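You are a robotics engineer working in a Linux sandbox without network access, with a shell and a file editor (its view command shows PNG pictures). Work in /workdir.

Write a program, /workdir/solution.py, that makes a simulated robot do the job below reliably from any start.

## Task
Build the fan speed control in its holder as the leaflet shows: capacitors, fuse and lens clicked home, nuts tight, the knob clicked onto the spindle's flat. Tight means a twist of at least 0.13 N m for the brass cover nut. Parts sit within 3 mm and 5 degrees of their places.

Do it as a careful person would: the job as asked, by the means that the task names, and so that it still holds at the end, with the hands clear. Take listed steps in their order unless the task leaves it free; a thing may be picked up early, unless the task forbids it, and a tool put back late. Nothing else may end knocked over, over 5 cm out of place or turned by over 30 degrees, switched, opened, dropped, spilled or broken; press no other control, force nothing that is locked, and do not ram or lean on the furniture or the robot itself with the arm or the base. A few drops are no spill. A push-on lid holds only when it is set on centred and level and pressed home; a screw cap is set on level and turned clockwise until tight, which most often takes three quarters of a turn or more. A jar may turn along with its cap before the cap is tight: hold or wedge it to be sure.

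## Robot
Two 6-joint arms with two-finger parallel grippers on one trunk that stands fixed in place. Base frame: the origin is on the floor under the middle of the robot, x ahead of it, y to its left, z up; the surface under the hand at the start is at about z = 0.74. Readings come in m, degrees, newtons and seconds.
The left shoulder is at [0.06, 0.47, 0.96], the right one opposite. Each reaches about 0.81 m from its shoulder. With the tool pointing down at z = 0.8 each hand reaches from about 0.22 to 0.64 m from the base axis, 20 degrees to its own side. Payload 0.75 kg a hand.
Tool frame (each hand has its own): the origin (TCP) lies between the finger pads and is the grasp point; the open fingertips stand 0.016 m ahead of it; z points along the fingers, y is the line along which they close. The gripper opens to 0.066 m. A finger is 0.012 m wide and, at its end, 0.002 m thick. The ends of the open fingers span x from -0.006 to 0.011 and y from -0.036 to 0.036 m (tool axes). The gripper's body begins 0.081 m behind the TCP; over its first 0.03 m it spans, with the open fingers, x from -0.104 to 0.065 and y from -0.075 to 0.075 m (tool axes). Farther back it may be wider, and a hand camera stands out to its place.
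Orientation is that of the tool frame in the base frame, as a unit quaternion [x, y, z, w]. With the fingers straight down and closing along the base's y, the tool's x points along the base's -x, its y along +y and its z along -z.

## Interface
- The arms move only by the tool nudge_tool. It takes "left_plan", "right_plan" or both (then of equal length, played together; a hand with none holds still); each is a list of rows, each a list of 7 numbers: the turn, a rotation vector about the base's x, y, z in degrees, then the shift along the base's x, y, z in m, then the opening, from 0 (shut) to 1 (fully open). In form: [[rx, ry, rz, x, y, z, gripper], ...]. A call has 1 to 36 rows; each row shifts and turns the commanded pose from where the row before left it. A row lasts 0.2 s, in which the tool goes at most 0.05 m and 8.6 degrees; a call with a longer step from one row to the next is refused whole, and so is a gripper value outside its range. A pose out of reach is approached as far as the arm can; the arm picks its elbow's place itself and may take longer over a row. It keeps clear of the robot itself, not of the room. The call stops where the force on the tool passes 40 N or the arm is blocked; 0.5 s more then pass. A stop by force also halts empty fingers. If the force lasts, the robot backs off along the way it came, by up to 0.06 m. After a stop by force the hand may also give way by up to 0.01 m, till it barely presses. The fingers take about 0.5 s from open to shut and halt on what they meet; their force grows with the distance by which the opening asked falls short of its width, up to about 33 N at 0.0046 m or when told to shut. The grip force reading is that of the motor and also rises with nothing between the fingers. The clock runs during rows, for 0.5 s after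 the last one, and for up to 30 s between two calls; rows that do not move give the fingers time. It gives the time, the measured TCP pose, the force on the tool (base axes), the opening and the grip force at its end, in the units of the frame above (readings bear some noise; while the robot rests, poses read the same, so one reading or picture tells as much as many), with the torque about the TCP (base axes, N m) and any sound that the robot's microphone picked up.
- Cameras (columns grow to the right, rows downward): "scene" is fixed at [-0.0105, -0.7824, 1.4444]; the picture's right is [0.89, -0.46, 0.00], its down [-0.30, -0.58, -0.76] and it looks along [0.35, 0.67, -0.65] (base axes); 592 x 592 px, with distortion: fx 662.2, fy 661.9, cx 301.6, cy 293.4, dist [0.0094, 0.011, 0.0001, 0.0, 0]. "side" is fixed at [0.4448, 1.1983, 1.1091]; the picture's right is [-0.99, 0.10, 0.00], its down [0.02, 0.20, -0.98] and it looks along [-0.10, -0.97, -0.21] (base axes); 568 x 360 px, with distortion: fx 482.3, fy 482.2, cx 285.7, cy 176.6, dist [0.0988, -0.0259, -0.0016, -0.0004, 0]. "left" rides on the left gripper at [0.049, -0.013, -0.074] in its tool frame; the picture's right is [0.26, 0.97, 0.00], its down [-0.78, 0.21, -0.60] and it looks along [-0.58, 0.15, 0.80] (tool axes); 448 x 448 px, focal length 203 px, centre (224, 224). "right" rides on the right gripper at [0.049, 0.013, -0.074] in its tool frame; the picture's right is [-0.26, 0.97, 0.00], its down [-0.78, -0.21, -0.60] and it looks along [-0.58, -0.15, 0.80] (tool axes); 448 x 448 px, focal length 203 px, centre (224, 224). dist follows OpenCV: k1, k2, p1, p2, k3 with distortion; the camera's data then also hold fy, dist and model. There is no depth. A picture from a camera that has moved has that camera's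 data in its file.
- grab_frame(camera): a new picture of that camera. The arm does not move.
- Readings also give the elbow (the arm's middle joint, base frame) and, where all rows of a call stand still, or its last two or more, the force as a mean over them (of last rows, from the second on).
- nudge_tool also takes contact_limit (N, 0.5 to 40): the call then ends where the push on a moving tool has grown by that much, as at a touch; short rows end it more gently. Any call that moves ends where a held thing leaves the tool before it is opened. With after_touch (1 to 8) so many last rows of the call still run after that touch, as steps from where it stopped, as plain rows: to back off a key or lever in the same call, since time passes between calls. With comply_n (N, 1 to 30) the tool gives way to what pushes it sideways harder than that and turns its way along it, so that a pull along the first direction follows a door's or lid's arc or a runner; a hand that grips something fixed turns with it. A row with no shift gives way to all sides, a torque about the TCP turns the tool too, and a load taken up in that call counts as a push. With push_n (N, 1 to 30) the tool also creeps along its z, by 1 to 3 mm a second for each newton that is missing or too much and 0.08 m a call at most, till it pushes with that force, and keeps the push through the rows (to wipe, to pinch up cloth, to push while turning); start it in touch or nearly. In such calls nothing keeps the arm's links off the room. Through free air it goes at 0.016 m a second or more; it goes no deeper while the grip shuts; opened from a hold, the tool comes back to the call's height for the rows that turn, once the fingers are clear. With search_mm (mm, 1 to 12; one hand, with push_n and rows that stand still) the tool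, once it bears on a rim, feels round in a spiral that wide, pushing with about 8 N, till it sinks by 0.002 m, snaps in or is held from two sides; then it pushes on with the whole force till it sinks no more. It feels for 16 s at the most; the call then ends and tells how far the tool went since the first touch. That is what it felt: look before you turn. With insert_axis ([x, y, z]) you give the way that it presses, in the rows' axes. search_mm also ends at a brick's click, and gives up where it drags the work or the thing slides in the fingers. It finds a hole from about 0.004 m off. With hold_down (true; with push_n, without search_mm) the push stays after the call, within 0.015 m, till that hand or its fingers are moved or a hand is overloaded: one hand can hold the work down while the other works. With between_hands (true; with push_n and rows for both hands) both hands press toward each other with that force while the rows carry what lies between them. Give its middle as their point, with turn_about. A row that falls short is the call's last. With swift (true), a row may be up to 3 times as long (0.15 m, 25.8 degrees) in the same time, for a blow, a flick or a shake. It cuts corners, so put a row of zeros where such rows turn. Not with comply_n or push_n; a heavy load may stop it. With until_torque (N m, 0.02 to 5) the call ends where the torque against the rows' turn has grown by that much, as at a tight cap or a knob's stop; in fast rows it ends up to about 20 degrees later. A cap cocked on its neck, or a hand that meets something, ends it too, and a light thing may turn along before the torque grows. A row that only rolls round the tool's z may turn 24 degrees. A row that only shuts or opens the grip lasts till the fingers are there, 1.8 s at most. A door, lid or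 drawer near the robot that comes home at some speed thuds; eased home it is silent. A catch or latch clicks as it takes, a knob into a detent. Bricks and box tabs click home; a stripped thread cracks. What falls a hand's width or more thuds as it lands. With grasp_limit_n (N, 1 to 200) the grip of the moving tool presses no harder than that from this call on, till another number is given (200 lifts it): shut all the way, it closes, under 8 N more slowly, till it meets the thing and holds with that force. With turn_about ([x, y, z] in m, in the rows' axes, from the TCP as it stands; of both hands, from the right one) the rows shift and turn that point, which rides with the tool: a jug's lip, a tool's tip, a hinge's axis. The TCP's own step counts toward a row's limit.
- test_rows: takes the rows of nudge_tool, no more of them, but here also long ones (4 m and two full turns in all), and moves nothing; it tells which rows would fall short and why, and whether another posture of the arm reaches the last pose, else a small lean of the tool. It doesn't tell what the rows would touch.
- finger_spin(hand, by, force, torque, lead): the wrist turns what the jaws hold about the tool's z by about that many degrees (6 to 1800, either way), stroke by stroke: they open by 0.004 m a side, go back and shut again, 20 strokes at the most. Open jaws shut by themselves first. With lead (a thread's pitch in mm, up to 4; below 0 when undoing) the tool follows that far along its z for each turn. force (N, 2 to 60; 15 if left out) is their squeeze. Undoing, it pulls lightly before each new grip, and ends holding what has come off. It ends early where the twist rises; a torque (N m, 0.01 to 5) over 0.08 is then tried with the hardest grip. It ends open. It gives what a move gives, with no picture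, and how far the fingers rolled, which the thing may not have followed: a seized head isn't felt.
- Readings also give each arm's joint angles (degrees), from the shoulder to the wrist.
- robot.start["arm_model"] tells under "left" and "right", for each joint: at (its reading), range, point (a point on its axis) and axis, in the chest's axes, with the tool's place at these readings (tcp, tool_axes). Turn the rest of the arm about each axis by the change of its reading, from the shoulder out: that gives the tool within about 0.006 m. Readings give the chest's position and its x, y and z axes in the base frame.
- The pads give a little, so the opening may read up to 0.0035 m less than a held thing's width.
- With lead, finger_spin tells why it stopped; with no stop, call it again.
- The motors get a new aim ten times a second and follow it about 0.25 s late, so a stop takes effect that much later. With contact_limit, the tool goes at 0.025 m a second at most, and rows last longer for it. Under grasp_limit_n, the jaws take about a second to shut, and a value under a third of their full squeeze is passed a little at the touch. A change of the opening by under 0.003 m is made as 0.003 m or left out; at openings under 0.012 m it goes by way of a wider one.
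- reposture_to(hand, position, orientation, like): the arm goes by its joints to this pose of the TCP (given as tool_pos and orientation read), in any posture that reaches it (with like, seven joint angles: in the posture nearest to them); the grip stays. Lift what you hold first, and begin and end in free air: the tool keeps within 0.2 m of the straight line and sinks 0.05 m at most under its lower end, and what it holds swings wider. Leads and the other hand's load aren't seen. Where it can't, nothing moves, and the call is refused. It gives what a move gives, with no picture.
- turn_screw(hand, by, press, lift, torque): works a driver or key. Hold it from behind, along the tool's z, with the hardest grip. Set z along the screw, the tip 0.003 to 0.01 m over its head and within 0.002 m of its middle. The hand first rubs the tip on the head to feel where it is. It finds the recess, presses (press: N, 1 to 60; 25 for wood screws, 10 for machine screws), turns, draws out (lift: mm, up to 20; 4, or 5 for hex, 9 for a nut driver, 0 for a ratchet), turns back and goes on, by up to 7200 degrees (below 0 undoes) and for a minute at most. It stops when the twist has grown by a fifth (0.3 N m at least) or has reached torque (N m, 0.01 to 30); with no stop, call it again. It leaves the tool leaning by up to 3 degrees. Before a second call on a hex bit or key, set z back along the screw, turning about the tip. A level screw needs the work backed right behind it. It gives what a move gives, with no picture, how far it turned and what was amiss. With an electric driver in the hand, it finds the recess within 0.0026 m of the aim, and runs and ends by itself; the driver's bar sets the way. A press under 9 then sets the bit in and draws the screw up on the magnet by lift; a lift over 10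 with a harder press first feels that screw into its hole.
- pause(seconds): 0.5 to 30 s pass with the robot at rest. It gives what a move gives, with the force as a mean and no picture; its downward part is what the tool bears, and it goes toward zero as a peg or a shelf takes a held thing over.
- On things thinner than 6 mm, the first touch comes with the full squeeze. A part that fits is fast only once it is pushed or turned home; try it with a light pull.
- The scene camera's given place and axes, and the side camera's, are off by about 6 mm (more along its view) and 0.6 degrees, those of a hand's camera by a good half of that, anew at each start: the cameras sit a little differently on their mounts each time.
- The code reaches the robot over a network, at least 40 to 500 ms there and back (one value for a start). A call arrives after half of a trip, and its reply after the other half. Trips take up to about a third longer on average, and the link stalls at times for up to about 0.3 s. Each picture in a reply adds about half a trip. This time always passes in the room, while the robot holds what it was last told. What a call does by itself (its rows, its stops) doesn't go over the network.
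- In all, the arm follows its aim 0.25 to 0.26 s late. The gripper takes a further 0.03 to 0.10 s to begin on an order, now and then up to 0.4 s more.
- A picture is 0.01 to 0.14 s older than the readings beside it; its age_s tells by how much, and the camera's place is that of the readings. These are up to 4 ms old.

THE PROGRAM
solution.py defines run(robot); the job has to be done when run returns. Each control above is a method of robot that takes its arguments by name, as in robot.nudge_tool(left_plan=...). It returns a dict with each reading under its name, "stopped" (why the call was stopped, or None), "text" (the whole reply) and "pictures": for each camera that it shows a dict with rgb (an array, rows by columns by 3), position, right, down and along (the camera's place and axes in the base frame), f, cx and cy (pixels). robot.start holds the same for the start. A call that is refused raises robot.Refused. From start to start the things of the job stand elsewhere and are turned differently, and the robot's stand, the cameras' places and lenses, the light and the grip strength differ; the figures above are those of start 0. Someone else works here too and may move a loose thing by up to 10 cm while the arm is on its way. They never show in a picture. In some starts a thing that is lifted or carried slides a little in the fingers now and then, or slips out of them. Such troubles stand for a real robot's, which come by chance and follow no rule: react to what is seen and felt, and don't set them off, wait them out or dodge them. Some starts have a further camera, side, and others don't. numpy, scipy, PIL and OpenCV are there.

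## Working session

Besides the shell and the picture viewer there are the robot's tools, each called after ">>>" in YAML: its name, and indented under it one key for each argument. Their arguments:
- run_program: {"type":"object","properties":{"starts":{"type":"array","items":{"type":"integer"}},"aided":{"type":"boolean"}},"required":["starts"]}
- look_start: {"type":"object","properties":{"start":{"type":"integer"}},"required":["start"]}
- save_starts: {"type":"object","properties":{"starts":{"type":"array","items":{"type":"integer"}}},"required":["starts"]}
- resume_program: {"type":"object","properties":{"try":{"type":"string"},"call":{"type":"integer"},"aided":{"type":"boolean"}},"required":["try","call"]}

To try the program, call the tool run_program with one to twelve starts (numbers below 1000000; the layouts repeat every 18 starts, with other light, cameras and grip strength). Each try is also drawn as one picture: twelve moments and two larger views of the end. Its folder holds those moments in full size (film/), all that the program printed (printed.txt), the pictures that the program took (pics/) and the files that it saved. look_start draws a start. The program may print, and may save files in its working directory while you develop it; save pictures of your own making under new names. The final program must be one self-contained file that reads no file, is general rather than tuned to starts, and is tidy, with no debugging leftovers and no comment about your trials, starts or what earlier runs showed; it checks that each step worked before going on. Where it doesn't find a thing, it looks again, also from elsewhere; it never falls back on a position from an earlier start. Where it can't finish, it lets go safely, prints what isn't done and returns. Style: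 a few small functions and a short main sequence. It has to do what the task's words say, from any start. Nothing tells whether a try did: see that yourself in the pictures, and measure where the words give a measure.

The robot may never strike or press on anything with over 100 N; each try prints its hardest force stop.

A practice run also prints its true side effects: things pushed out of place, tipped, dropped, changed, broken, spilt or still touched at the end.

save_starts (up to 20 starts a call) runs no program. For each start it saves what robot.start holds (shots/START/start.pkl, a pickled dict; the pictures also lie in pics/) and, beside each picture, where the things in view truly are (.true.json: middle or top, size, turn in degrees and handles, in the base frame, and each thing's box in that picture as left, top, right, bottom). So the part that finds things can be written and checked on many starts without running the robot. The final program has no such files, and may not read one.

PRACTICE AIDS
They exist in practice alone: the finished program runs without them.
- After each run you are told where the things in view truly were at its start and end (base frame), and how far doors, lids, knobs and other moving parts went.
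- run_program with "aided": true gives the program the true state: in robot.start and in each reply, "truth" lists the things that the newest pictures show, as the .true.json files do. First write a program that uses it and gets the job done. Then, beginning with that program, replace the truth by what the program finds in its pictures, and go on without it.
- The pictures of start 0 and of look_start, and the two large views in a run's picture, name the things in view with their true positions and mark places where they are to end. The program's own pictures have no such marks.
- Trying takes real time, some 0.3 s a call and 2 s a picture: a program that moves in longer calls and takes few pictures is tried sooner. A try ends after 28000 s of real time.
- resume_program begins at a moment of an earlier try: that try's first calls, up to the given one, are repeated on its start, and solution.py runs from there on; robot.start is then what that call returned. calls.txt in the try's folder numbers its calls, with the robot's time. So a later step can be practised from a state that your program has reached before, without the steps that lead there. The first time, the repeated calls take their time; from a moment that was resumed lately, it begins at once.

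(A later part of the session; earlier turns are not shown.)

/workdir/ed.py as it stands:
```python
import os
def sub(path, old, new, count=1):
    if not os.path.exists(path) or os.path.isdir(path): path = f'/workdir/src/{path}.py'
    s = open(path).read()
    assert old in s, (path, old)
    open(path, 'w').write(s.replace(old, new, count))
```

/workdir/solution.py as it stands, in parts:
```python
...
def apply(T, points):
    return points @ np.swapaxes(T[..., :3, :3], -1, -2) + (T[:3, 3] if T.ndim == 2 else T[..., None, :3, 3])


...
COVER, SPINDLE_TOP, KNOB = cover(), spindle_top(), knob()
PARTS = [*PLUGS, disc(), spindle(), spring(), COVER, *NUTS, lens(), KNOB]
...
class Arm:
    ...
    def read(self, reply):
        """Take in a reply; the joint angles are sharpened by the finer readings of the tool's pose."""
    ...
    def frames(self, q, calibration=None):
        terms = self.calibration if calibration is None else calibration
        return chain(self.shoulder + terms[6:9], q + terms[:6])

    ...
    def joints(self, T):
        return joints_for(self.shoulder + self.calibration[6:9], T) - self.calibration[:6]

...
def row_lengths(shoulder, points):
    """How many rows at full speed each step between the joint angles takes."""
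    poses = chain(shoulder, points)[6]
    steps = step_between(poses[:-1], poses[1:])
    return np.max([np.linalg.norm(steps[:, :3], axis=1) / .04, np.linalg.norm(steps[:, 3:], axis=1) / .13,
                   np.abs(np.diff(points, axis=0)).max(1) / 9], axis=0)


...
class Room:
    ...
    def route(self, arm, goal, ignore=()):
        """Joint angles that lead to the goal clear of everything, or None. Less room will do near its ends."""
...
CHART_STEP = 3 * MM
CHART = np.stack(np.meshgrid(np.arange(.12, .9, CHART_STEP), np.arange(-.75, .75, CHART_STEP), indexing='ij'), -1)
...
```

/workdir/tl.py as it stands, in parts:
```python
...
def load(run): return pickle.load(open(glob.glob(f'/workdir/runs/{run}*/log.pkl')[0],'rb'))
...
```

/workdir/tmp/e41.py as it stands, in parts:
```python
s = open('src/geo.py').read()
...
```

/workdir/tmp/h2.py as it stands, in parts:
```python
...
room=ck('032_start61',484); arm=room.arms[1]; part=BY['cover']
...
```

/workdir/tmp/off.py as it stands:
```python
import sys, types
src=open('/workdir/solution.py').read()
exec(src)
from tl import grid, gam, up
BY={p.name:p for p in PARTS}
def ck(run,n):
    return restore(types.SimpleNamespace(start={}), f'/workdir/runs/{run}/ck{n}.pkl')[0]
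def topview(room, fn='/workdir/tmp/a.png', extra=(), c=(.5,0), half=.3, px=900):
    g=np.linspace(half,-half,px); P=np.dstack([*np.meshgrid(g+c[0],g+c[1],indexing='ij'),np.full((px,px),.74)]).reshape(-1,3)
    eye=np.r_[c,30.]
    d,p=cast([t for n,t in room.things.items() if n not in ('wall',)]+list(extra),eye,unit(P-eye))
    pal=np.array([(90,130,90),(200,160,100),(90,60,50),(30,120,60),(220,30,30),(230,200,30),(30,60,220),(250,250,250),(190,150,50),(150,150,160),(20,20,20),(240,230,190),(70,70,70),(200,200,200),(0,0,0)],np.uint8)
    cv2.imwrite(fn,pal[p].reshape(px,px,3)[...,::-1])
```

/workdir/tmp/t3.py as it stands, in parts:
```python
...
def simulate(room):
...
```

View /workdir/tmp/a.png

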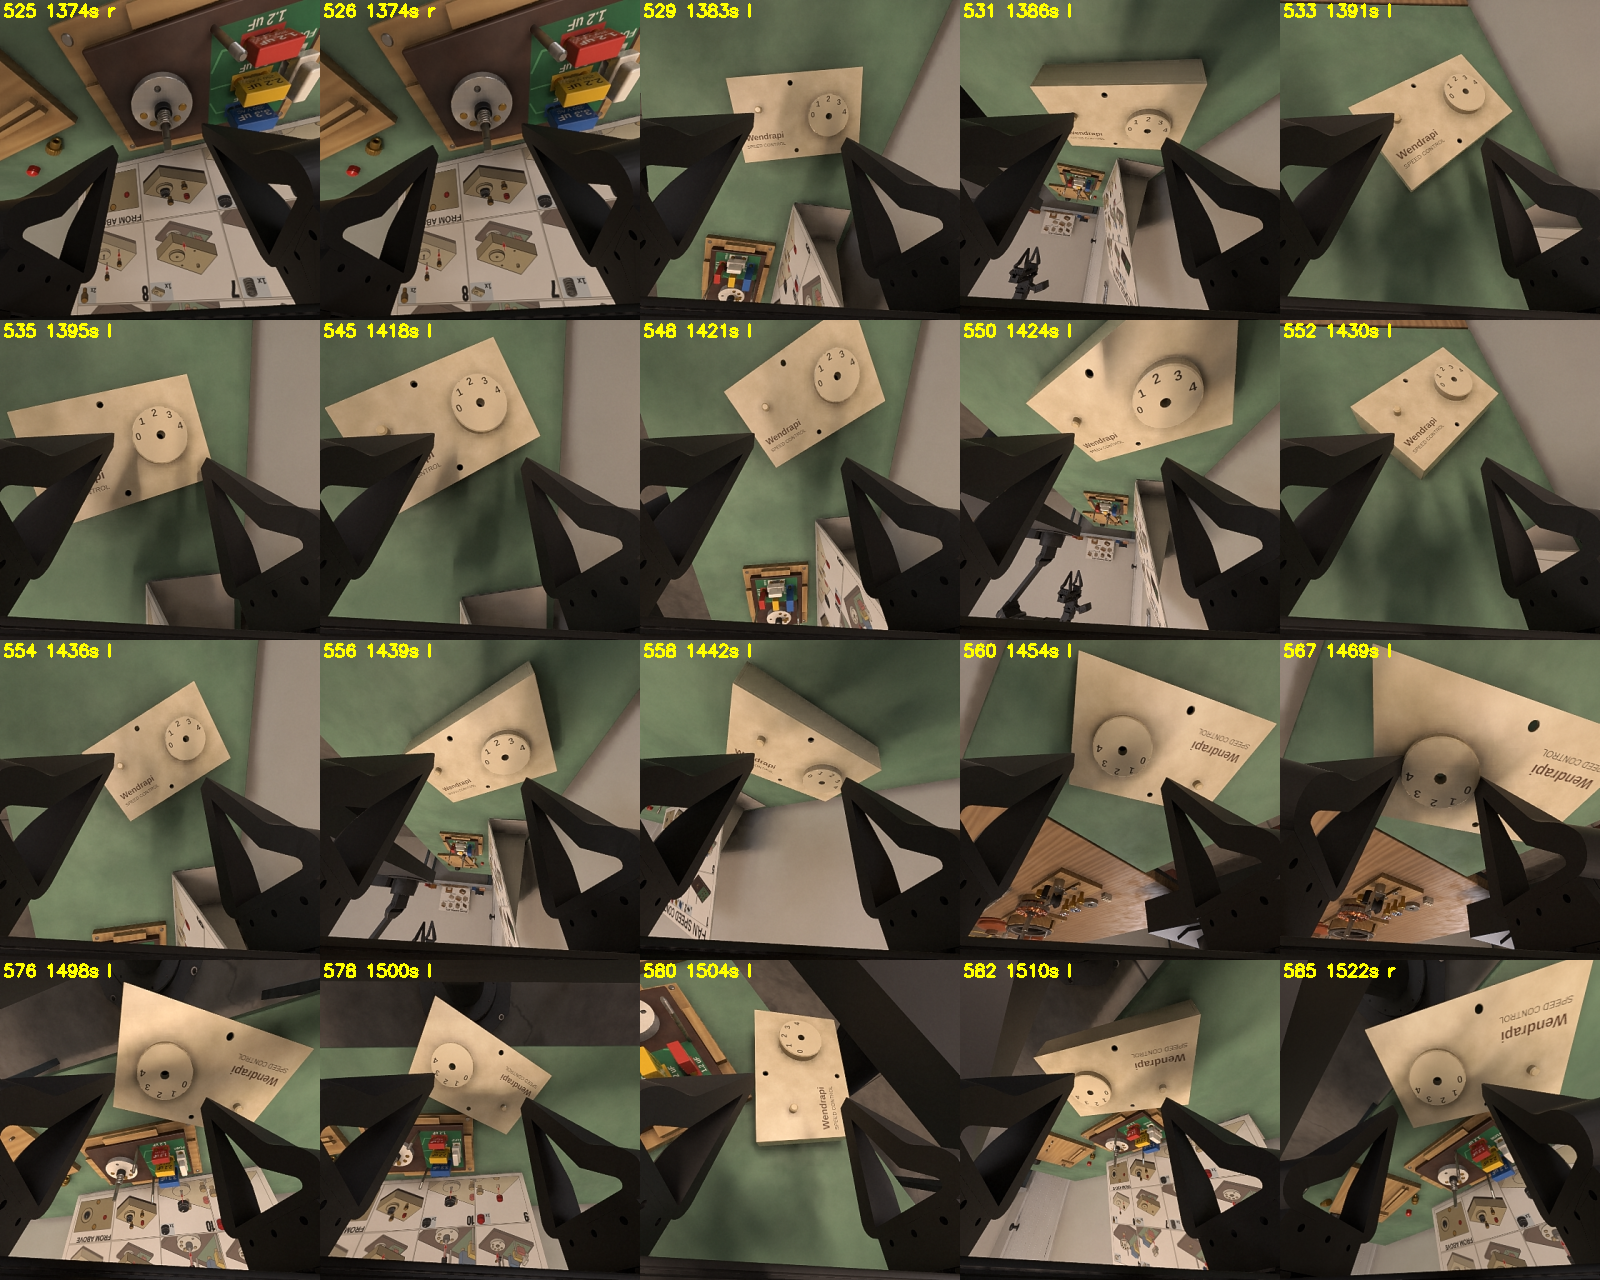

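```bash
cd /workdir; ./mk dev.py; cat > tmp/t8.py <<'E'
import sys
args=sys.argv[1:]; sys.argv=sys.argv[:1]
exec(open('tmp/t3.py').read())
import io, contextlib
STAT=[]
def go(room, arm, T):
    q=arm.joints(T); path=room.route(arm,q)
    if path is not None and arm.load:
        pts=np.array([arm.q,*path]); w=row_lengths(arm.shoulder,pts)
        P=apply(arm.frames(path)[6]@arm.load[1],arm.load[0].middle[None])[:,0]; ij=np.int32((P[:,:2]-CHART[0,0])/CHART_STEP).clip(0,np.array(room.inland.shape)-1)
        inl=room.inland[ij[:,0],ij[:,1]]
        STAT.append(([p.name for p in PARTS if p.shape is arm.load[0]][0],w.sum(),w[inl<.005].sum(),w[inl<.03].sum(),P[:,2].max()-.74,(P[:,2]-.74)@w/w.sum()))
    arm.q=q; return '' if path is not None else ' NOROUTE'
for arg in args:
    n=[l.split()[2] for l in open(f'runs/{arg}/printed.txt') if 'CK' in l and 'known' in l][0]
    STAT.clear()
    with contextlib.redirect_stdout(io.StringIO()): simulate(ck(arg,n))
    A=np.array([s[1:] for s in STAT])
    print(arg,len(A),'off %.2f near %.2f meanh %.0f'%(A[:,1].sum()/A[:,0].sum(),A[:,2].sum()/A[:,0].sum(),1e3*A[:,4]@A[:,0]/A[:,0].sum()),' '.join('%s:%.0f%%/h%.0f'%(s[0][:5],100*s[2]/s[1],s[4]*1e3) for s in STAT if s[2]>0 or s[4]>.13),flush=True)
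E
./py tmp/t8.py 033_start72 033_start75 033_start79 033_start82 > tmp/o1.txt & ./py tmp/t8.py 033_start73 033_start76 033_start85 033_start80 > tmp/o2.txt; wait; cat tmp/o1.txt tmp/o2.txt; cp tmp/final_035.py solution.py
```

```text
2318 solution.py
033_start72 18 off 0.01 near 0.04 meanh 88 blue :0%/h220 yello:19%/h122 red c:0%/h205 fuse:0%/h136 spind:0%/h146 near :0%/h167 far n:0%/h174 lens:0%/h169
033_start75 17 off 0.04 near 0.06 meanh 100 blue :0%/h218 yello:42%/h123 yello:0%/h133 fuse:0%/h143 fuse:0%/h136 spind:0%/h223 sprin:0%/h173 near :43%/h106 far n:0%/h174 lens:0%/h169 knob:0%/h175
033_start79 20 off 0.00 near 0.02 meanh 93 blue :0%/h148 yello:0%/h143 red c:0%/h138 fuse:0%/h132 fuse:0%/h141 conta:0%/h143 near :0%/h190 knob:0%/h197
033_start82 16 off 0.00 near 0.01 meanh 96 blue :0%/h146 yello:0%/h142 red c:0%/h200 red c:0%/h137 fuse:0%/h144 conta:0%/h130 near :0%/h175 lens:0%/h177 knob:0%/h182
033_start73 21 off 0.00 near 0.01 meanh 92 blue :0%/h241 yello:0%/h142 red c:0%/h137 fuse:0%/h140 conta:0%/h144 spind:0%/h141 spind:0%/h169 sprin:0%/h195 near :0%/h189 far n:0%/h191 lens:0%/h177
033_start76 16 off 0.00 near 0.00 meanh 103 blue :0%/h323 yello:0%/h243 fuse:0%/h131 conta:0%/h136 near :0%/h181 far n:0%/h182 knob:0%/h188
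033_start85 19 off 0.00 near 0.01 meanh 99 blue :0%/h251 yello:0%/h147 red c:0%/h143 fuse:0%/h144 conta:0%/h231 spind:0%/h164 near :0%/h185 far n:0%/h194 lens:0%/h186 knob:0%/h193
033_start80 18 off 0.03 near 0.04 meanh 99 blue :0%/h227 yello:61%/h135 yello:0%/h142 red c:0%/h131 fuse:0%/h140 spind:0%/h150 near :0%/h170 far n:0%/h156 lens:0%/h172 knob:0%/h222
```

```bash
cd /workdir; cat > tmp/e4.py <<'E'
from ed import sub
sub('work', '''        if abs(off) < 2.3 - abs(aim) / 3:
''', '''        if abs(off) < (2.3 - abs(aim) / 3 if part is KNOB else 1.7):
''')
E
./py tmp/e4.py; rm -rf src_036; cp -r src src_036; ./py mkfinal.py; python -m py_compile solution.py; cp solution.py tmp/final_036.py; diff tmp/final_035.py solution.py
```

```text
undefined set()
unused ['_', '__init__']
unused attrs set()
long lines []
2174 lines
1966c1966
<         if abs(off) < 2.3 - abs(aim) / 3:
---
>         if abs(off) < (2.3 - abs(aim) / 3 if part is KNOB else 1.7):
```

>>> run_program:
  starts: [127,128,129,131,132,133,135,137,138,139,141,143]

```text
start 127: the program ran to its end; ended at 3867 s after 1449 calls; force stops 0; side effects: none; picture: runs/036_start127/film.png
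truly, at the start (base frame, m): white contact disc middle [0.439, 0.241, 0.744], turned -16.0 degrees; wiper spindle middle [0.545, -0.19, 0.781], turned 72.0 degrees; pressure spring middle [0.624, -0.107, 0.746], turned -4.0 degrees; cream cover middle [0.582, 0.271, 0.763], turned -92.0 degrees; red film capacitor middle [0.433, -0.307, 0.745], turned 79.0 degrees; yellow film capacitor middle [0.444, 0.071, 0.746], turned 56.0 degrees; blue film capacitor middle [0.417, -0.264, 0.747], turned -14.0 degrees; porcelain fuse carrier middle [0.437, -0.212, 0.746], turned -61.0 degrees; brass cover nut middle [0.639, -0.337, 0.749], turned -51.0 degrees; brass cover nut middle [0.637, -0.218, 0.749], turned -147.0 degrees; red lamp lens middle [0.682, -0.303, 0.747], turned -85.0 degrees; black pointer knob middle [0.463, -0.011, 0.749], turned 153.0 degrees; speed control parts board middle [0.54, -0.235, 0.751], turned -90.0 degrees; speed control base middle [0.565, 0.03, 0.779], turned -90.0 degrees; speed control leaflet middle [0.721, 0.03, 0.887], turned -90.0 degrees
truly, at the end (base frame, m): white contact disc middle [0.565, -0.008, 0.764], turned -91.0 degrees; wiper spindle middle [0.572, -0.008, 0.791], turned -89.0 degrees; pressure spring middle [0.564, -0.008, 0.786], turned -178.0 degrees; cream cover middle [0.565, 0.03, 0.783], turned -90.0 degrees; red film capacitor middle [0.536, 0.073, 0.773], turned 89.0 degrees; yellow film capacitor middle [0.564, 0.072, 0.775], turned 89.0 degrees; blue film capacitor middle [0.593, 0.072, 0.776], turned 89.0 degrees; porcelain fuse carrier middle [0.566, 0.101, 0.775], turned 89.0 degrees; brass cover nut middle [0.521, 0.039, 0.81], turned 45.0 degrees; brass cover nut middle [0.609, 0.037, 0.81],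 turned 39.0 degrees; red lamp lens middle [0.582, 0.082, 0.805], turned -156.0 degrees; black pointer knob middle [0.564, -0.008, 0.818], turned -89.0 degrees; speed control parts board middle [0.54, -0.236, 0.751], turned -91.0 degrees
truly, parts that move: light switch rocker turns from -7 (shut) to 7 (open) degrees: 7 at the start, 7 to 7 on the way, 7 at the end
Setback: the fuse has slid in the fingers.
Setback: the fuse does not go home.
Setback: the cover does not sit right.
The near nut takes a twist of 0.19 N m.
The far nut takes a twist of 0.17 N m.
The fan speed control is built.

start 128: the program ran to its end; ended at 2734 s after 1024 calls; force stops 0; side effects: none; picture: runs/036_start128/film.png
truly, at the start (base frame, m): white contact disc middle [0.401, -0.059, 0.744], turned -154.0 degrees; wiper spindle middle [0.398, -0.123, 0.769], turned 37.0 degrees; pressure spring middle [0.503, -0.377, 0.748], turned 73.0 degrees; cream cover middle [0.516, 0.289, 0.763], turned -93.0 degrees; red film capacitor middle [0.374, 0.149, 0.745], turned -137.0 degrees; yellow film capacitor middle [0.436, -0.388, 0.746], turned 21.0 degrees; blue film capacitor middle [0.356, -0.34, 0.747], turned 91.0 degrees; porcelain fuse carrier middle [0.5, -0.14, 0.758], turned -153.0 degrees; brass cover nut middle [0.425, 0.01, 0.749], turned 41.0 degrees; brass cover nut middle [0.58, -0.124, 0.749], turned -22.0 degrees; red lamp lens middle [0.404, -0.236, 0.747], turned -100.0 degrees; black pointer knob middle [0.571, -0.377, 0.749], turned 36.0 degrees; speed control parts board middle [0.49, -0.235, 0.751], turned -90.0 degrees; speed control base middle [0.515, 0.03, 0.779], turned -90.0 degrees; speed control leaflet middle [0.671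, 0.03, 0.887], turned -90.0 degrees
truly, at the end (base frame, m): white contact disc middle [0.515, -0.008, 0.764], turned -89.0 degrees; wiper spindle middle [0.523, -0.008, 0.791], turned -91.0 degrees; pressure spring middle [0.516, -0.008, 0.786], turned -8.0 degrees; cream cover middle [0.515, 0.03, 0.783], turned -90.0 degrees; red film capacitor middle [0.486, 0.072, 0.773], turned 90.0 degrees; yellow film capacitor middle [0.514, 0.072, 0.775], turned -90.0 degrees; blue film capacitor middle [0.543, 0.072, 0.776], turned 90.0 degrees; porcelain fuse carrier middle [0.515, 0.101, 0.775], turned 90.0 degrees; brass cover nut middle [0.559, 0.038, 0.81], turned 108.0 degrees; brass cover nut middle [0.471, 0.038, 0.81], turned 161.0 degrees; red lamp lens middle [0.531, 0.082, 0.805], turned -32.0 degrees; black pointer knob middle [0.515, -0.008, 0.818], turned -90.0 degrees; speed control parts board middle [0.488, -0.236, 0.751], turned -89.0 degrees
truly, parts that move: light switch rocker turns from -7 (shut) to 7 (open) degrees: 7 at the start, 7 to 7 on the way, 7 at the end
Setback: the near nut has turned in the fingers.
The near nut takes a twist of 0.18 N m.
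The far nut takes a twist of 0.22 N m.
The fan speed control is built.

start 129: the program ran to its end; ended at 3102 s after 1063 calls; force stops 0; side effects: none; picture: runs/036_start129/film.png
truly, at the start (base frame, m): white contact disc middle [0.284, -0.045, 0.744], turned 137.0 degrees; wiper spindle middle [0.522, -0.414, 0.769], turned 38.0 degrees; pressure spring middle [0.325, -0.123, 0.748], turned 165.0 degrees; cream cover middle [0.368, 0.162, 0.763], turned -53.0 degrees; red film capacitor middle [0.269, -0.45, 0.745], turned 115.0 degrees; yellow film capacitor middle [0.278, -0.085, 0.751], turned 40.0 degrees; blue film capacitor middle [0.328, -0.066, 0.749], turned -118.0 degrees; porcelain fuse carrier middle [0.464, -0.484, 0.746], turned -90.0 degrees; brass cover nut middle [0.385, -0.192, 0.749], turned -1.0 degrees; brass cover nut middle [0.308, -0.327, 0.752], turned 178.0 degrees; red lamp lens middle [0.465, -0.265, 0.759], turned -85.0 degrees; black pointer knob middle [0.397, -0.31, 0.761], turned 0.0 degrees; speed control parts board middle [0.404, -0.321, 0.751], turned -87.0 degrees; speed control leaflet middle [0.565, -0.077, 0.887], turned -90.0 degrees; speed control base middle [0.415, -0.07, 0.779], turned -90.0 degrees
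truly, at the end (base frame, m): white contact disc middle [0.415, -0.109, 0.764], turned -90.0 degrees; wiper spindle middle [0.422, -0.108, 0.791], turned -90.0 degrees; pressure spring middle [0.414, -0.108, 0.786], turned -36.0 degrees; cream cover middle [0.415, -0.07, 0.783], turned -91.0 degrees; red film capacitor middle [0.386, -0.028, 0.773], turned 89.0 degrees; yellow film capacitor middle [0.414, -0.028, 0.774], turned -91.0 degrees; blue film capacitor middle [0.443, -0.029, 0.776], turned 89.0 degrees; porcelain fuse carrier middle [0.415, 0.001, 0.775], turned 89.0 degrees; brass cover nut middle [0.371, -0.062, 0.81], turned -179.0 degrees; brass cover nut middle [0.459, -0.063, 0.81], turned 1.0 degrees; red lamp lens middle [0.432, -0.018, 0.805], turned 7.0 degrees; black pointer knob middle [0.414, -0.108, 0.818], turned -92.0 degrees; speed control parts board middle [0.405, -0.32, 0.751], turned -87.0 degrees; light switch rocker middle [0.636, -0.55, 1.193], turned to 7.0 degrees (shut -7.0, open 7.0)
truly, parts that move: light switch rocker turns from -7 (shut) to 7 (open) degrees: 7 at the start, 7 to 7 on the way, 7 at the end
Setback: the fuse is not where it was.
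Setback: the right hand comes down on something.
The near nut takes a twist of 0.19 N m.
The far nut takes a twist of 0.17 N m.
The fan speed control is built.

start 131: the program ran to its end; ended at 3174 s after 1122 calls; force stops 0; side effects: none; picture: runs/036_start131/film.png
truly, at the start (base frame, m): white contact disc middle [0.355, 0.063, 0.744], turned -129.0 degrees; wiper spindle middle [0.545, -0.431, 0.769], turned 115.0 degrees; pressure spring middle [0.543, -0.466, 0.748], turned 26.0 degrees; cream cover middle [0.459, 0.278, 0.763], turned 138.0 degrees; red film capacitor middle [0.43, 0.043, 0.749], turned -167.0 degrees; yellow film capacitor middle [0.54, -0.366, 0.746], turned -96.0 degrees; blue film capacitor middle [0.41, -0.501, 0.747], turned 8.0 degrees; porcelain fuse carrier middle [0.312, -0.213, 0.746], turned -104.0 degrees; brass cover nut middle [0.367, -0.05, 0.749], turned 120.0 degrees; brass cover nut middle [0.449, -0.424, 0.761], turned 23.0 degrees; red lamp lens middle [0.401, -0.228, 0.759], turned -141.0 degrees; black pointer knob middle [0.524, -0.248, 0.757], turned 129.0 degrees; speed control parts board middle [0.44, -0.335, 0.751], turned -90.0 degrees; speed control base middle [0.465, -0.07, 0.779], turned -90.0 degrees; speed control leaflet middle [0.621, -0.07, 0.887], turned -90.0 degrees; light switch rocker middle [0.686, -0.55, 1.193], turned to 7.0 degrees (shut -7.0, open 7.0)
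truly, at the end (base frame, m): white contact disc middle [0.464, -0.108, 0.764], turned -90.0 degrees; wiper spindle middle [0.472, -0.108, 0.791], turned -88.0 degrees; pressure spring middle [0.464, -0.108, 0.786], turned 97.0 degrees; cream cover middle [0.464, -0.07, 0.783], turned -90.0 degrees; yellow film capacitor middle [0.464, -0.028, 0.775], turned -90.0 degrees; blue film capacitor middle [0.493, -0.028, 0.776], turned 90.0 degrees; porcelain fuse carrier middle [0.465, 0.001, 0.775], turned 90.0 degrees; brass cover nut middle [0.421, -0.062, 0.81], turned 54.0 degrees; brass cover nut middle [0.509, -0.062, 0.81], turned 87.0 degrees; red lamp lens middle [0.481, -0.018, 0.805], turned -61.0 degrees; black pointer knob middle [0.465, -0.108, 0.818], turned -92.0 degrees; speed control parts board middle [0.44, -0.335, 0.751], turned -90.0 degrees; motor parts board middle [0.385, 0.745, 0.752], turned -90.0 degrees
truly, parts that move: light switch rocker turns from -7 (shut) to 7 (open) degrees: 7 at the start, 7 to 7 on the way, 7 at the end
Setback: the blue capacitor has turned in the fingers.
The near nut takes a twist of 0.20 N m.
The far nut takes a twist of 0.18 N m.
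The fan speed control is built.

start 132: the program ran to its end; ended at 3205 s after 1165 calls; force stops 0; side effects: none; picture: runs/036_start132/film.png
truly, at the start (base frame, m): white contact disc middle [0.366, 0.168, 0.744], turned -126.0 degrees; wiper spindle middle [0.333, -0.144, 0.769], turned -149.0 degrees; pressure spring middle [0.572, -0.459, 0.748], turned -109.0 degrees; cream cover middle [0.476, 0.178, 0.763], turned -90.0 degrees; red film capacitor middle [0.412, -0.498, 0.745], turned 90.0 degrees; yellow film capacitor middle [0.322, -0.093, 0.746], turned -36.0 degrees; blue film capacitor middle [0.515, -0.204, 0.75], turned 167.0 degrees; porcelain fuse carrier middle [0.342, -0.195, 0.746], turned -162.0 degrees; brass cover nut middle [0.549, -0.36, 0.749], turned -22.0 degrees; brass cover nut middle [0.409, -0.39, 0.761], turned 177.0 degrees; red lamp lens middle [0.331, -0.376, 0.747], turned 87.0 degrees; black pointer knob middle [0.332, -0.329, 0.749], turned -161.0 degrees; speed control base middle [0.465, -0.07, 0.779], turned -90.0 degrees; speed control leaflet middle [0.626, -0.057, 0.887], turned -90.0 degrees; speed control parts board middle [0.44, -0.335, 0.751], turned -90.0 degrees
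truly, at the end (base frame, m): white contact disc middle [0.465, -0.108, 0.764], turned -89.0 degrees; wiper spindle middle [0.473, -0.108, 0.791], turned -92.0 degrees; pressure spring middle [0.465, -0.107, 0.786], turned -76.0 degrees; cream cover middle [0.465, -0.069, 0.783], turned -90.0 degrees; red film capacitor middle [0.436, -0.028, 0.773], turned 90.0 degrees; yellow film capacitor middle [0.464, -0.028, 0.775], turned 90.0 degrees; blue film capacitor middle [0.493, -0.028, 0.776], turned 90.0 degrees; porcelain fuse carrier middle [0.465, 0.001, 0.775], turned 90.0 degrees; brass cover nut middle [0.421, -0.062, 0.81], turned 82.0 degrees; brass cover nut middle [0.509, -0.062, 0.81], turned 6.0 degrees; red lamp lens middle [0.481, -0.017, 0.805], turned -57.0 degrees; black pointer knob middle [0.465, -0.108, 0.818], turned -90.0 degrees; speed control parts board middle [0.44, -0.334, 0.751], turned -90.0 degrees; motor parts board middle [0.385, 0.745, 0.752], turned -90.0 degrees
truly, parts that move: light switch rocker turns from -7 (shut) to 7 (open) degrees: 7 at the start, 7 to 7 on the way, 7 at the end
Setback: the blue capacitor has slid in the fingers.
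Setback: the contact disc has slid in the fingers.
Setback: the right arm met with trouble: stopped in row 5 (right hand): the held thing left the tool; the commanded pose is now the measured one.
The near nut takes a twist of 0.18 N m.
The far nut takes a twist of 0.16 N m.
The fan speed control is built.

start 133: the program ran to its end; ended at 2979 s after 1145 calls; force stops 0; side effects: none; picture: runs/036_start133/film.png
truly, at the start (base frame, m): white contact disc middle [0.432, 0.097, 0.744], turned -117.0 degrees; wiper spindle middle [0.453, -0.165, 0.769], turned -13.0 degrees; pressure spring middle [0.396, 0.122, 0.746], turned -119.0 degrees; cream cover middle [0.515, 0.315, 0.763], turned 69.0 degrees; red film capacitor middle [0.477, -0.099, 0.745], turned -107.0 degrees; yellow film capacitor middle [0.598, -0.308, 0.758], turned -173.0 degrees; blue film capacitor middle [0.579, -0.389, 0.747], turned -164.0 degrees; porcelain fuse carrier middle [0.621, -0.132, 0.755], turned 0.0 degrees; brass cover nut middle [0.422, -0.248, 0.749], turned 54.0 degrees; brass cover nut middle [0.554, -0.201, 0.761], turned -139.0 degrees; red lamp lens middle [0.516, -0.224, 0.759], turned -151.0 degrees; black pointer knob middle [0.435, -0.103, 0.749], turned 10.0 degrees; speed control base middle [0.565, 0.03, 0.779], turned -90.0 degrees; speed control leaflet middle [0.718, 0.047, 0.887], turned -91.0 degrees; speed control parts board middle [0.54, -0.235, 0.751], turned -90.0 degrees
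truly, at the end (base frame, m): white contact disc middle [0.565, -0.007, 0.764], turned -89.0 degrees; wiper spindle middle [0.572, -0.008, 0.791], turned -91.0 degrees; pressure spring middle [0.394, 0.12, 0.746], turned -119.0 degrees; cream cover middle [0.515, 0.315, 0.763], turned 69.0 degrees; red film capacitor middle [0.536, 0.073, 0.773], turned 89.0 degrees; yellow film capacitor middle [0.564, 0.073, 0.775], turned 89.0 degrees; blue film capacitor middle [0.593, 0.072, 0.776], turned 89.0 degrees; porcelain fuse carrier middle [0.566, 0.101, 0.775], turned 89.0 degrees; brass cover nut middle [0.422, -0.248, 0.749], turned 54.0 degrees; brass cover nut middle [0.554, -0.201, 0.761], turned -139.0 degrees; red lamp lens middle [0.516, -0.224, 0.759], turned -151.0 degrees; black pointer knob middle [0.435, -0.103, 0.749], turned 10.0 degrees; speed control parts board middle [0.54, -0.235, 0.751], turned -90.0 degrees
Setback: the fuse does not go home.
Setback: the spring is not to be seen.
Setback: the spring is not to be seen.
Setback: the spring is not to be seen.
Setback: the spring is not to be seen.
Setback: the spring is not to be seen.
Setback: the spring is not to be seen.
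Setback: the spring is not to be seen.
Setback: the spring is not to be seen.
Setback: the spring is not to be seen.
Setback: the spring is not to be seen.
Setback: the spring is not to be seen.
Setback: the spring is not to be seen.
Not fitted: spring, cover, near nut, far nut, lens, knob.

start 135: the program ran to its end; ended at 3335 s after 1197 calls; force stops 0; side effects: none; picture: runs/036_start135/film.png
truly, at the start (base frame, m): white contact disc middle [0.465, 0.225, 0.744], turned 130.0 degrees; wiper spindle middle [0.417, -0.23, 0.769], turned -173.0 degrees; pressure spring middle [0.632, -0.245, 0.748], turned -32.0 degrees; cream cover middle [0.629, 0.441, 0.763], turned 31.0 degrees; red film capacitor middle [0.541, -0.15, 0.757], turned 171.0 degrees; yellow film capacitor middle [0.438, 0.016, 0.746], turned -161.0 degrees; blue film capacitor middle [0.452, -0.278, 0.754], turned -161.0 degrees; porcelain fuse carrier middle [0.654, -0.298, 0.746], turned 95.0 degrees; brass cover nut middle [0.632, -0.179, 0.749], turned -145.0 degrees; brass cover nut middle [0.49, -0.348, 0.749], turned 124.0 degrees; red lamp lens middle [0.571, -0.339, 0.747], turned -65.0 degrees; black pointer knob middle [0.612, -0.04, 0.749], turned 28.0 degrees; speed control parts board middle [0.54, -0.185, 0.751], turned -90.0 degrees; speed control base middle [0.565, 0.08, 0.779], turned -90.0 degrees
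truly, at the end (base frame, m): white contact disc middle [0.564, 0.042, 0.764], turned -91.0 degrees; wiper spindle middle [0.572, 0.042, 0.791], turned -90.0 degrees; pressure spring middle [0.565, 0.042, 0.786], turned 6.0 degrees; cream cover middle [0.564, 0.08, 0.783], turned -91.0 degrees; red film capacitor middle [0.536, 0.123, 0.773], turned 90.0 degrees; yellow film capacitor middle [0.564, 0.123, 0.775], turned 90.0 degrees; blue film capacitor middle [0.593, 0.123, 0.776], turned 90.0 degrees; porcelain fuse carrier middle [0.565, 0.151, 0.775], turned 90.0 degrees; brass cover nut middle [0.609, 0.088, 0.81], turned 63.0 degrees; brass cover nut middle [0.521, 0.089, 0.81], turned 94.0 degrees; red lamp lens middle [0.581, 0.132, 0.805], turned 74.0 degrees; black pointer knob middle [0.565, 0.042, 0.818], turned -90.0 degrees
The near nut takes a twist of 0.19 N m.
The far nut takes a twist of 0.16 N m.
The fan speed control is built.

start 137: the program ran to its end; ended at 2985 s after 1062 calls; force stops 0; side effects: none; picture: runs/036_start137/film.png
truly, at the start (base frame, m): white contact disc middle [0.427, 0.123, 0.744], turned -162.0 degrees; wiper spindle middle [0.616, -0.318, 0.769], turned -167.0 degrees; pressure spring middle [0.534, -0.355, 0.76], turned 12.0 degrees; cream cover middle [0.535, 0.332, 0.763], turned 34.0 degrees; red film capacitor middle [0.465, -0.417, 0.757], turned 9.0 degrees; yellow film capacitor middle [0.423, 0.027, 0.746], turned -28.0 degrees; blue film capacitor middle [0.622, -0.373, 0.747], turned -159.0 degrees; porcelain fuse carrier middle [0.567, -0.41, 0.75], turned -36.0 degrees; brass cover nut middle [0.373, -0.135, 0.749], turned -53.0 degrees; brass cover nut middle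 [0.355, -0.207, 0.749], turned 13.0 degrees; red lamp lens middle [0.379, -0.018, 0.747], turned -36.0 degrees; black pointer knob middle [0.41, -0.439, 0.756], turned 5.0 degrees; speed control parts board middle [0.489, -0.318, 0.751], turned -98.0 degrees; speed control base middle [0.515, -0.02, 0.779], turned -90.0 degrees; speed control leaflet middle [0.671, -0.059, 0.887], turned -89.0 degrees
truly, at the end (base frame, m): white contact disc middle [0.514, -0.058, 0.764], turned -91.0 degrees; wiper spindle middle [0.522, -0.058, 0.791], turned -90.0 degrees; cream cover middle [0.514, -0.02, 0.783], turned -91.0 degrees; yellow film capacitor middle [0.514, 0.022, 0.775], turned -90.0 degrees; blue film capacitor middle [0.543, 0.023, 0.776], turned 90.0 degrees; porcelain fuse carrier middle [0.514, 0.051, 0.775], turned 90.0 degrees; brass cover nut middle [0.471, -0.012, 0.81], turned 84.0 degrees; brass cover nut middle [0.559, -0.012, 0.81], turned -155.0 degrees; red lamp lens middle [0.531, 0.032, 0.805], turned -9.0 degrees; black pointer knob middle [0.515, -0.058, 0.818], turned -90.0 degrees; speed control parts board middle [0.489, -0.318, 0.751], turned -98.0 degrees
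truly, parts that move: light switch rocker turns from -7 (shut) to 7 (open) degrees: 7 at the start, 7 to 7 on the way, 7 at the end
Setback: the spindle has slid in the fingers.
The near nut takes a twist of 0.20 N m.
The far nut takes a twist of 0.27 N m.
The fan speed control is built.

start 138: the program ran to its end; ended at 3564 s after 1191 calls; force stops 0; side effects: none; picture: runs/036_start138/film.png
truly, at the start (base frame, m): white contact disc middle [0.46, 0.182, 0.744], turned -179.0 degrees; wiper spindle middle [0.585, -0.507, 0.769], turned 148.0 degrees; pressure spring middle [0.505, -0.274, 0.76], turned 90.0 degrees; cream cover middle [0.574, 0.199, 0.763], turned -96.0 degrees; red film capacitor middle [0.443, -0.414, 0.745], turned -72.0 degrees; yellow film capacitor middle [0.468, -0.526, 0.746], turned -130.0 degrees; blue film capacitor middle [0.426, -0.153, 0.747], turned 86.0 degrees; porcelain fuse carrier middle [0.46, -0.461, 0.755], turned -172.0 degrees; brass cover nut middle [0.438, -0.363, 0.749], turned -22.0 degrees; brass cover nut middle [0.595, -0.295, 0.761], turned 131.0 degrees; red lamp lens middle [0.606, -0.191, 0.747], turned -4.0 degrees; black pointer knob middle [0.665, -0.336, 0.749], turned -60.0 degrees; speed control base middle [0.565, -0.07, 0.779], turned -90.0 degrees; speed control leaflet middle [0.724, -0.086, 0.887], turned -90.0 degrees; speed control parts board middle [0.531, -0.378, 0.751], turned -82.0 degrees
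truly, at the end (base frame, m): white contact disc middle [0.565, -0.108, 0.764], turned -91.0 degrees; wiper spindle middle [0.572, -0.108, 0.791], turned -92.0 degrees; pressure spring middle [0.565, -0.108, 0.786], turned -10.0 degrees; cream cover middle [0.565, -0.07, 0.783], turned -90.0 degrees; red film capacitor middle [0.536, -0.028, 0.773], turned 90.0 degrees; yellow film capacitor middle [0.564, -0.028, 0.775], turned -90.0 degrees; blue film capacitor middle [0.593, -0.028, 0.776], turned 90.0 degrees; porcelain fuse carrier middle [0.565, 0.001, 0.775], turned 90.0 degrees; brass cover nut middle [0.609, -0.062, 0.81], turned 67.0 degrees; brass cover nut middle [0.521, -0.062, 0.81], turned 120.0 degrees; red lamp lens middle [0.58, -0.018, 0.805], turned 6.0 degrees; black pointer knob middle [0.565, -0.108, 0.818], turned -91.0 degrees; speed control parts board middle [0.531, -0.378, 0.751], turned -82.0 degrees
Setback: the fuse has slid in the fingers.
The near nut takes a twist of 0.17 N m.
The far nut takes a twist of 0.20 N m.
The fan speed control is built.

start 139: the program ran to its end; ended at 4419 s after 1723 calls; force stops 0; side effects: none; picture: runs/036_start139/film.png
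truly, at the start (base frame, m): white contact disc middle [0.44, -0.001, 0.744], turned 162.0 degrees; wiper spindle middle [0.48, -0.113, 0.769], turned 151.0 degrees; pressure spring middle [0.65, -0.426, 0.748], turned -120.0 degrees; cream cover middle [0.522, 0.265, 0.763], turned 158.0 degrees; red film capacitor middle [0.669, -0.31, 0.745], turned 115.0 degrees; yellow film capacitor middle [0.411, -0.099, 0.746], turned 49.0 degrees; blue film capacitor middle [0.526, -0.361, 0.759], turned 134.0 degrees; porcelain fuse carrier middle [0.429, -0.352, 0.746], turned -170.0 degrees; brass cover nut middle [0.642, -0.372, 0.749], turned 84.0 degrees; brass cover nut middle [0.414, -0.293, 0.749], turned -145.0 degrees; red lamp lens middle [0.478, -0.276, 0.759], turned 61.0 degrees; black pointer knob middle [0.57, -0.141, 0.749], turned 166.0 degrees; speed control base middle [0.565, -0.02, 0.779], turned -90.0 degrees; speed control parts board middle [0.54, -0.285, 0.751], turned -90.0 degrees; speed control leaflet middle [0.723, 0.066, 0.887], turned -91.0 degrees
truly, at the end (base frame, m): white contact disc middle [0.564, -0.058, 0.764], turned -90.0 degrees; wiper spindle middle [0.572, -0.058, 0.791], turned -93.0 degrees; pressure spring middle [0.565, -0.058, 0.786], turned -70.0 degrees; cream cover middle [0.566, -0.02, 0.783], turned -90.0 degrees; red film capacitor middle [0.536, 0.022, 0.773], turned 90.0 degrees; yellow film capacitor middle [0.564, 0.022, 0.775], turned -90.0 degrees; blue film capacitor middle [0.593, 0.022, 0.776], turned 90.0 degrees; porcelain fuse carrier middle [0.565, 0.051, 0.775], turned 90.0 degrees; brass cover nut middle [0.609, -0.012, 0.81], turned 1.0 degrees; brass cover nut middle [0.521, -0.011, 0.81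], turned -162.0 degrees; red lamp lens middle [0.581, 0.032, 0.805], turned 127.0 degrees; black pointer knob middle [0.565, -0.058, 0.818], turned -89.0 degrees; speed control parts board middle [0.54, -0.285, 0.751], turned -90.0 degrees
Setback: the fuse does not go home.
Setback: the left arm met with trouble: stopped in row 28 (left hand): the held thing left the tool; the commanded pose is now the measured one.
Setback: the right arm met with trouble: stopped in row 24 (right hand): the held thing left the tool; the commanded pose is now the measured one.
The near nut takes a twist of 0.22 N m.
The far nut takes a twist of 0.17 N m.
The fan speed control is built.

start 141: the program ran to its end; ended at 3105 s after 1026 calls; force stops 0; side effects: none; picture: runs/036_start141/film.png
truly, at the start (base frame, m): white contact disc middle [0.357, 0.128, 0.744], turned 7.0 degrees; wiper spindle middle [0.318, -0.169, 0.769], turned -30.0 degrees; pressure spring middle [0.536, -0.33, 0.748], turned 179.0 degrees; cream cover middle [0.406, 0.286, 0.763], turned -112.0 degrees; red film capacitor middle [0.388, -0.167, 0.757], turned -96.0 degrees; yellow film capacitor middle [0.322, 0.008, 0.746], turned 27.0 degrees; blue film capacitor middle [0.531, -0.418, 0.747], turned -54.0 degrees; porcelain fuse carrier middle [0.583, -0.314, 0.746], turned -69.0 degrees; brass cover nut middle [0.367, -0.064, 0.749], turned 135.0 degrees; brass cover nut middle [0.451, -0.247, 0.761], turned -75.0 degrees; red lamp lens middle [0.313, -0.271, 0.747], turned 23.0 degrees; black pointer knob middle [0.346, -0.354, 0.749], turned 58.0 degrees; speed control base middle [0.465, -0.02, 0.779], turned -90.0 degrees; speed control parts board middle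 [0.44, -0.285, 0.751], turned -90.0 degrees; speed control leaflet middle [0.618, -0.043, 0.887], turned -88.0 degrees
truly, at the end (base frame, m): white contact disc middle [0.465, -0.058, 0.764], turned -90.0 degrees; wiper spindle middle [0.473, -0.058, 0.791], turned -89.0 degrees; pressure spring middle [0.466, -0.058, 0.786], turned -157.0 degrees; cream cover middle [0.465, -0.02, 0.783], turned -90.0 degrees; red film capacitor middle [0.436, 0.022, 0.773], turned 90.0 degrees; yellow film capacitor middle [0.464, 0.023, 0.775], turned 90.0 degrees; blue film capacitor middle [0.493, 0.023, 0.776], turned -90.0 degrees; porcelain fuse carrier middle [0.465, 0.052, 0.775], turned 90.0 degrees; brass cover nut middle [0.51, -0.011, 0.81], turned 5.0 degrees; brass cover nut middle [0.422, -0.012, 0.81], turned -173.0 degrees; red lamp lens middle [0.481, 0.032, 0.805], turned -101.0 degrees; black pointer knob middle [0.466, -0.058, 0.818], turned -91.0 degrees; speed control parts board middle [0.44, -0.285, 0.751], turned -90.0 degrees
truly, parts that move: light switch rocker turns from -7 (shut) to 7 (open) degrees: 7 at the start, 7 to 7 on the way, 7 at the end
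Setback: the left arm met with trouble: stopped in row 11 (left hand): the held thing left the tool; the commanded pose is now the measured one.
The near nut takes a twist of 0.18 N m.
The far nut takes a twist of 0.17 N m.
The fan speed control is built.

start 143: the program ran to its end; ended at 3194 s after 1234 calls; force stops 0; side effects: none; picture: runs/036_start143/film.png
truly, at the start (base frame, m): white contact disc middle [0.408, -0.097, 0.744], turned -116.0 degrees; wiper spindle middle [0.647, -0.306, 0.769], turned 74.0 degrees; pressure spring middle [0.453, -0.461, 0.748], turned 0.0 degrees; cream cover middle [0.504, 0.209, 0.763], turned 77.0 degrees; red film capacitor middle [0.529, -0.265, 0.757], turned 148.0 degrees; yellow film capacitor middle [0.467, -0.003, 0.746], turned -34.0 degrees; blue film capacitor middle [0.632, -0.373, 0.75], turned 68.0 degrees; porcelain fuse carrier middle [0.651, -0.433, 0.746], turned 5.0 degrees; brass cover nut middle [0.42, -0.189, 0.749], turned 101.0 degrees; brass cover nut middle [0.476, -0.084, 0.749], turned 33.0 degrees; red lamp lens middle [0.609, -0.477, 0.747], turned 128.0 degrees; black pointer knob middle [0.435, -0.286, 0.749], turned -45.0 degrees; speed control parts board middle [0.54, -0.335, 0.751], turned -90.0 degrees; speed control base middle [0.565, -0.07, 0.779], turned -90.0 degrees; speed control leaflet middle [0.722, -0.053, 0.887], turned -89.0 degrees
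truly, at the end (base frame, m): white contact disc middle [0.565, -0.108, 0.764], turned -90.0 degrees; wiper spindle middle [0.572, -0.107, 0.791], turned -91.0 degrees; pressure spring middle [0.565, -0.107, 0.786], turned 118.0 degrees; cream cover middle [0.565, -0.07, 0.783], turned -91.0 degrees; red film capacitor middle [0.536, -0.028, 0.773], turned 90.0 degrees; yellow film capacitor middle [0.563, -0.028, 0.775], turned 90.0 degrees; blue film capacitor middle [0.592, -0.028, 0.776], turned 90.0 degrees; porcelain fuse carrier middle [0.564, 0.002, 0.775], turned 90.0 degrees; brass cover nut middle [0.609, -0.061, 0.81], turned 92.0 degrees; brass cover nut middle [0.521, -0.061, 0.81], turned 135.0 degrees; red lamp lens middle [0.582, -0.018, 0.805], turned 58.0 degrees; black pointer knob middle [0.565, -0.107, 0.818], turned -90.0 degrees; speed control parts board middle [0.538, -0.335, 0.751], turned -91.0 degrees
Setback: the contact disc does not go home.
The near nut takes a twist of 0.16 N m.
The far nut takes a twist of 0.19 N m.
The fan speed control is built.
```

```bash
cd /workdir && cmp solution.py tmp/final_036.py && echo same && wc solution.py && ls && ls -d */ | head -50
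```

```text
same
  2173  14455 112815 solution.py
__pycache__
ba0.py
bb.py
d2.py
dev.py
ds.py
dv.py
ed.py
fb.py
fb2.py
kc.py
kin0.py
mk
mkfinal.py
order
ov.py
pics
py
runs
shots
sim.py
solution.py
specs.py
src
src_016
src_017
src_018
src_019
src_028
src_031
src_032
src_033
src_035
src_036
start0
tl.py
tmp
w
x_arm.py
x_base.py
x_flat.py
x_knob.py
x_nut.py
__pycache__/
pics/
runs/
shots/
src/
src_016/
src_017/
src_018/
src_019/
src_028/
src_031/
src_032/
src_033/
src_035/
src_036/
start0/
tmp/
```

```bash
cd /workdir && ls runs | tail -14; d=$(ls -d runs/*036*133* 2>/dev/null); echo $d; cat $d/printed.txt | tail -40; cat tmp/g1.py; tail -60 $d/calls.txt | cut -c1-160
```

```text
035_start124
035_start125
036_start127
036_start128
036_start129
036_start131
036_start132
036_start133
036_start135
036_start137
036_start138
036_start139
036_start141
036_start143
runs/036_start133
Setback: the fuse does not go home.
Setback: the spring is not to be seen.
Setback: the spring is not to be seen.
Setback: the spring is not to be seen.
Setback: the spring is not to be seen.
Setback: the spring is not to be seen.
Setback: the spring is not to be seen.
Setback: the spring is not to be seen.
Setback: the spring is not to be seen.
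Setback: the spring is not to be seen.
Setback: the spring is not to be seen.
Setback: the spring is not to be seen.
Setback: the spring is not to be seen.
Not fitted: spring, cover, near nut, far nut, lens, knob.
import sys,glob,cv2,numpy as np,os,json
run,t0,t1=sys.argv[1],float(sys.argv[2]),float(sys.argv[3]); step=int(sys.argv[4]) if len(sys.argv)>4 else 1
L=[l.split() for l in open(f'runs/{run}/calls.txt')]
G=[(int(l[0]),float(l[1])) for l in L if l[3]=='grab_frame']
fs=[f for n,f in sorted((int(os.path.basename(f).split('_')[0]),f) for f in glob.glob(f'runs/{run}/pics/*.png')) if n>0]
assert len(fs)==len(G)
sel=[(n,t,f) for (n,t),f in zip(G,fs) if t0<=t<=t1][::step][:20]
ims=[]
for n,t,f in sel:
    im=cv2.resize(cv2.imread(f),(320,320),interpolation=cv2.INTER_AREA); cv2.putText(im,'%d %.0fs %s'%(n,t,f.split('_')[-1][0]),(3,16),0,.55,(0,255,255),2); ims.append(im)
while len(ims)%5: ims.append(0*ims[0])
cv2.imwrite('tmp/a.png',np.concatenate([np.concatenate(ims[k:k+5],1) for k in range(0,len(ims),5)]))
prev=0; out=''; pos=dict(zip([n for n,t in G],fs))
for l in L:
    t=float(l[1])
    if t0<=t<=(sel[-1][1]+20): out+=('\n%s %.0f G %s '%(l[0],t,np.round(json.load(open(pos[int(l[0])][:-3]+'json'))['position'],3)) if l[3]=='grab_frame' else '%.1f '%(t-prev))
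    prev=t
print(out)
1086 2838.2 s nudge_tool
1087 2838.5 s grab_frame
1088 2840.9 s nudge_tool
1089 2841.2 s grab_frame
1090 2843.4 s nudge_tool
1091 2843.7 s grab_frame
1092 2846.1 s nudge_tool
1093 2846.5 s grab_frame
1094 2848.7 s nudge_tool
1095 2849.0 s grab_frame
1096 2851.4 s nudge_tool
1097 2851.7 s grab_frame
1098 2853.9 s nudge_tool
1099 2854.2 s grab_frame
1100 2874.9 s nudge_tool
1101 2877.1 s nudge_tool
1102 2877.3 s grab_frame
1103 2880.2 s nudge_tool
1104 2880.6 s grab_frame
1105 2892.2 s nudge_tool
1106 2897.3 s nudge_tool
1107 2897.7 s grab_frame
1108 2899.9 s grab_frame
1109 2906.0 s nudge_tool
1110 2913.3 s nudge_tool
1111 2913.6 s grab_frame
1112 2916.1 s nudge_tool
1113 2916.5 s grab_frame
1114 2919.0 s nudge_tool
1115 2919.3 s grab_frame
1116 2921.8 s nudge_tool
1117 2922.1 s grab_frame
1118 2924.7 s nudge_tool
1119 2925.0 s grab_frame
1120 2927.4 s nudge_tool
1121 2927.8 s grab_frame
1122 2930.2 s nudge_tool
1123 2930.5 s grab_frame
1124 2933.2 s nudge_tool
1125 2933.4 s grab_frame
1126 2938.0 s nudge_tool
1127 2942.7 s nudge_tool
1128 2943.0 s grab_frame
1129 2945.4 s nudge_tool
1130 2945.8 s grab_frame
1131 2948.2 s nudge_tool
1132 2948.5 s grab_frame
1133 2950.7 s nudge_tool
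1134 2951.0 s grab_frame
1135 2953.4 s nudge_tool
1136 2953.8 s grab_frame
1137 2956.0 s nudge_tool
1138 2956.3 s grab_frame
1139 2958.8 s nudge_tool
1140 2959.0 s grab_frame
1141 2961.2 s nudge_tool
1142 2961.4 s grab_frame
1143 2974.3 s grab_frame
1144 2976.0 s nudge_tool
1145 2979.2 s nudge_tool
```

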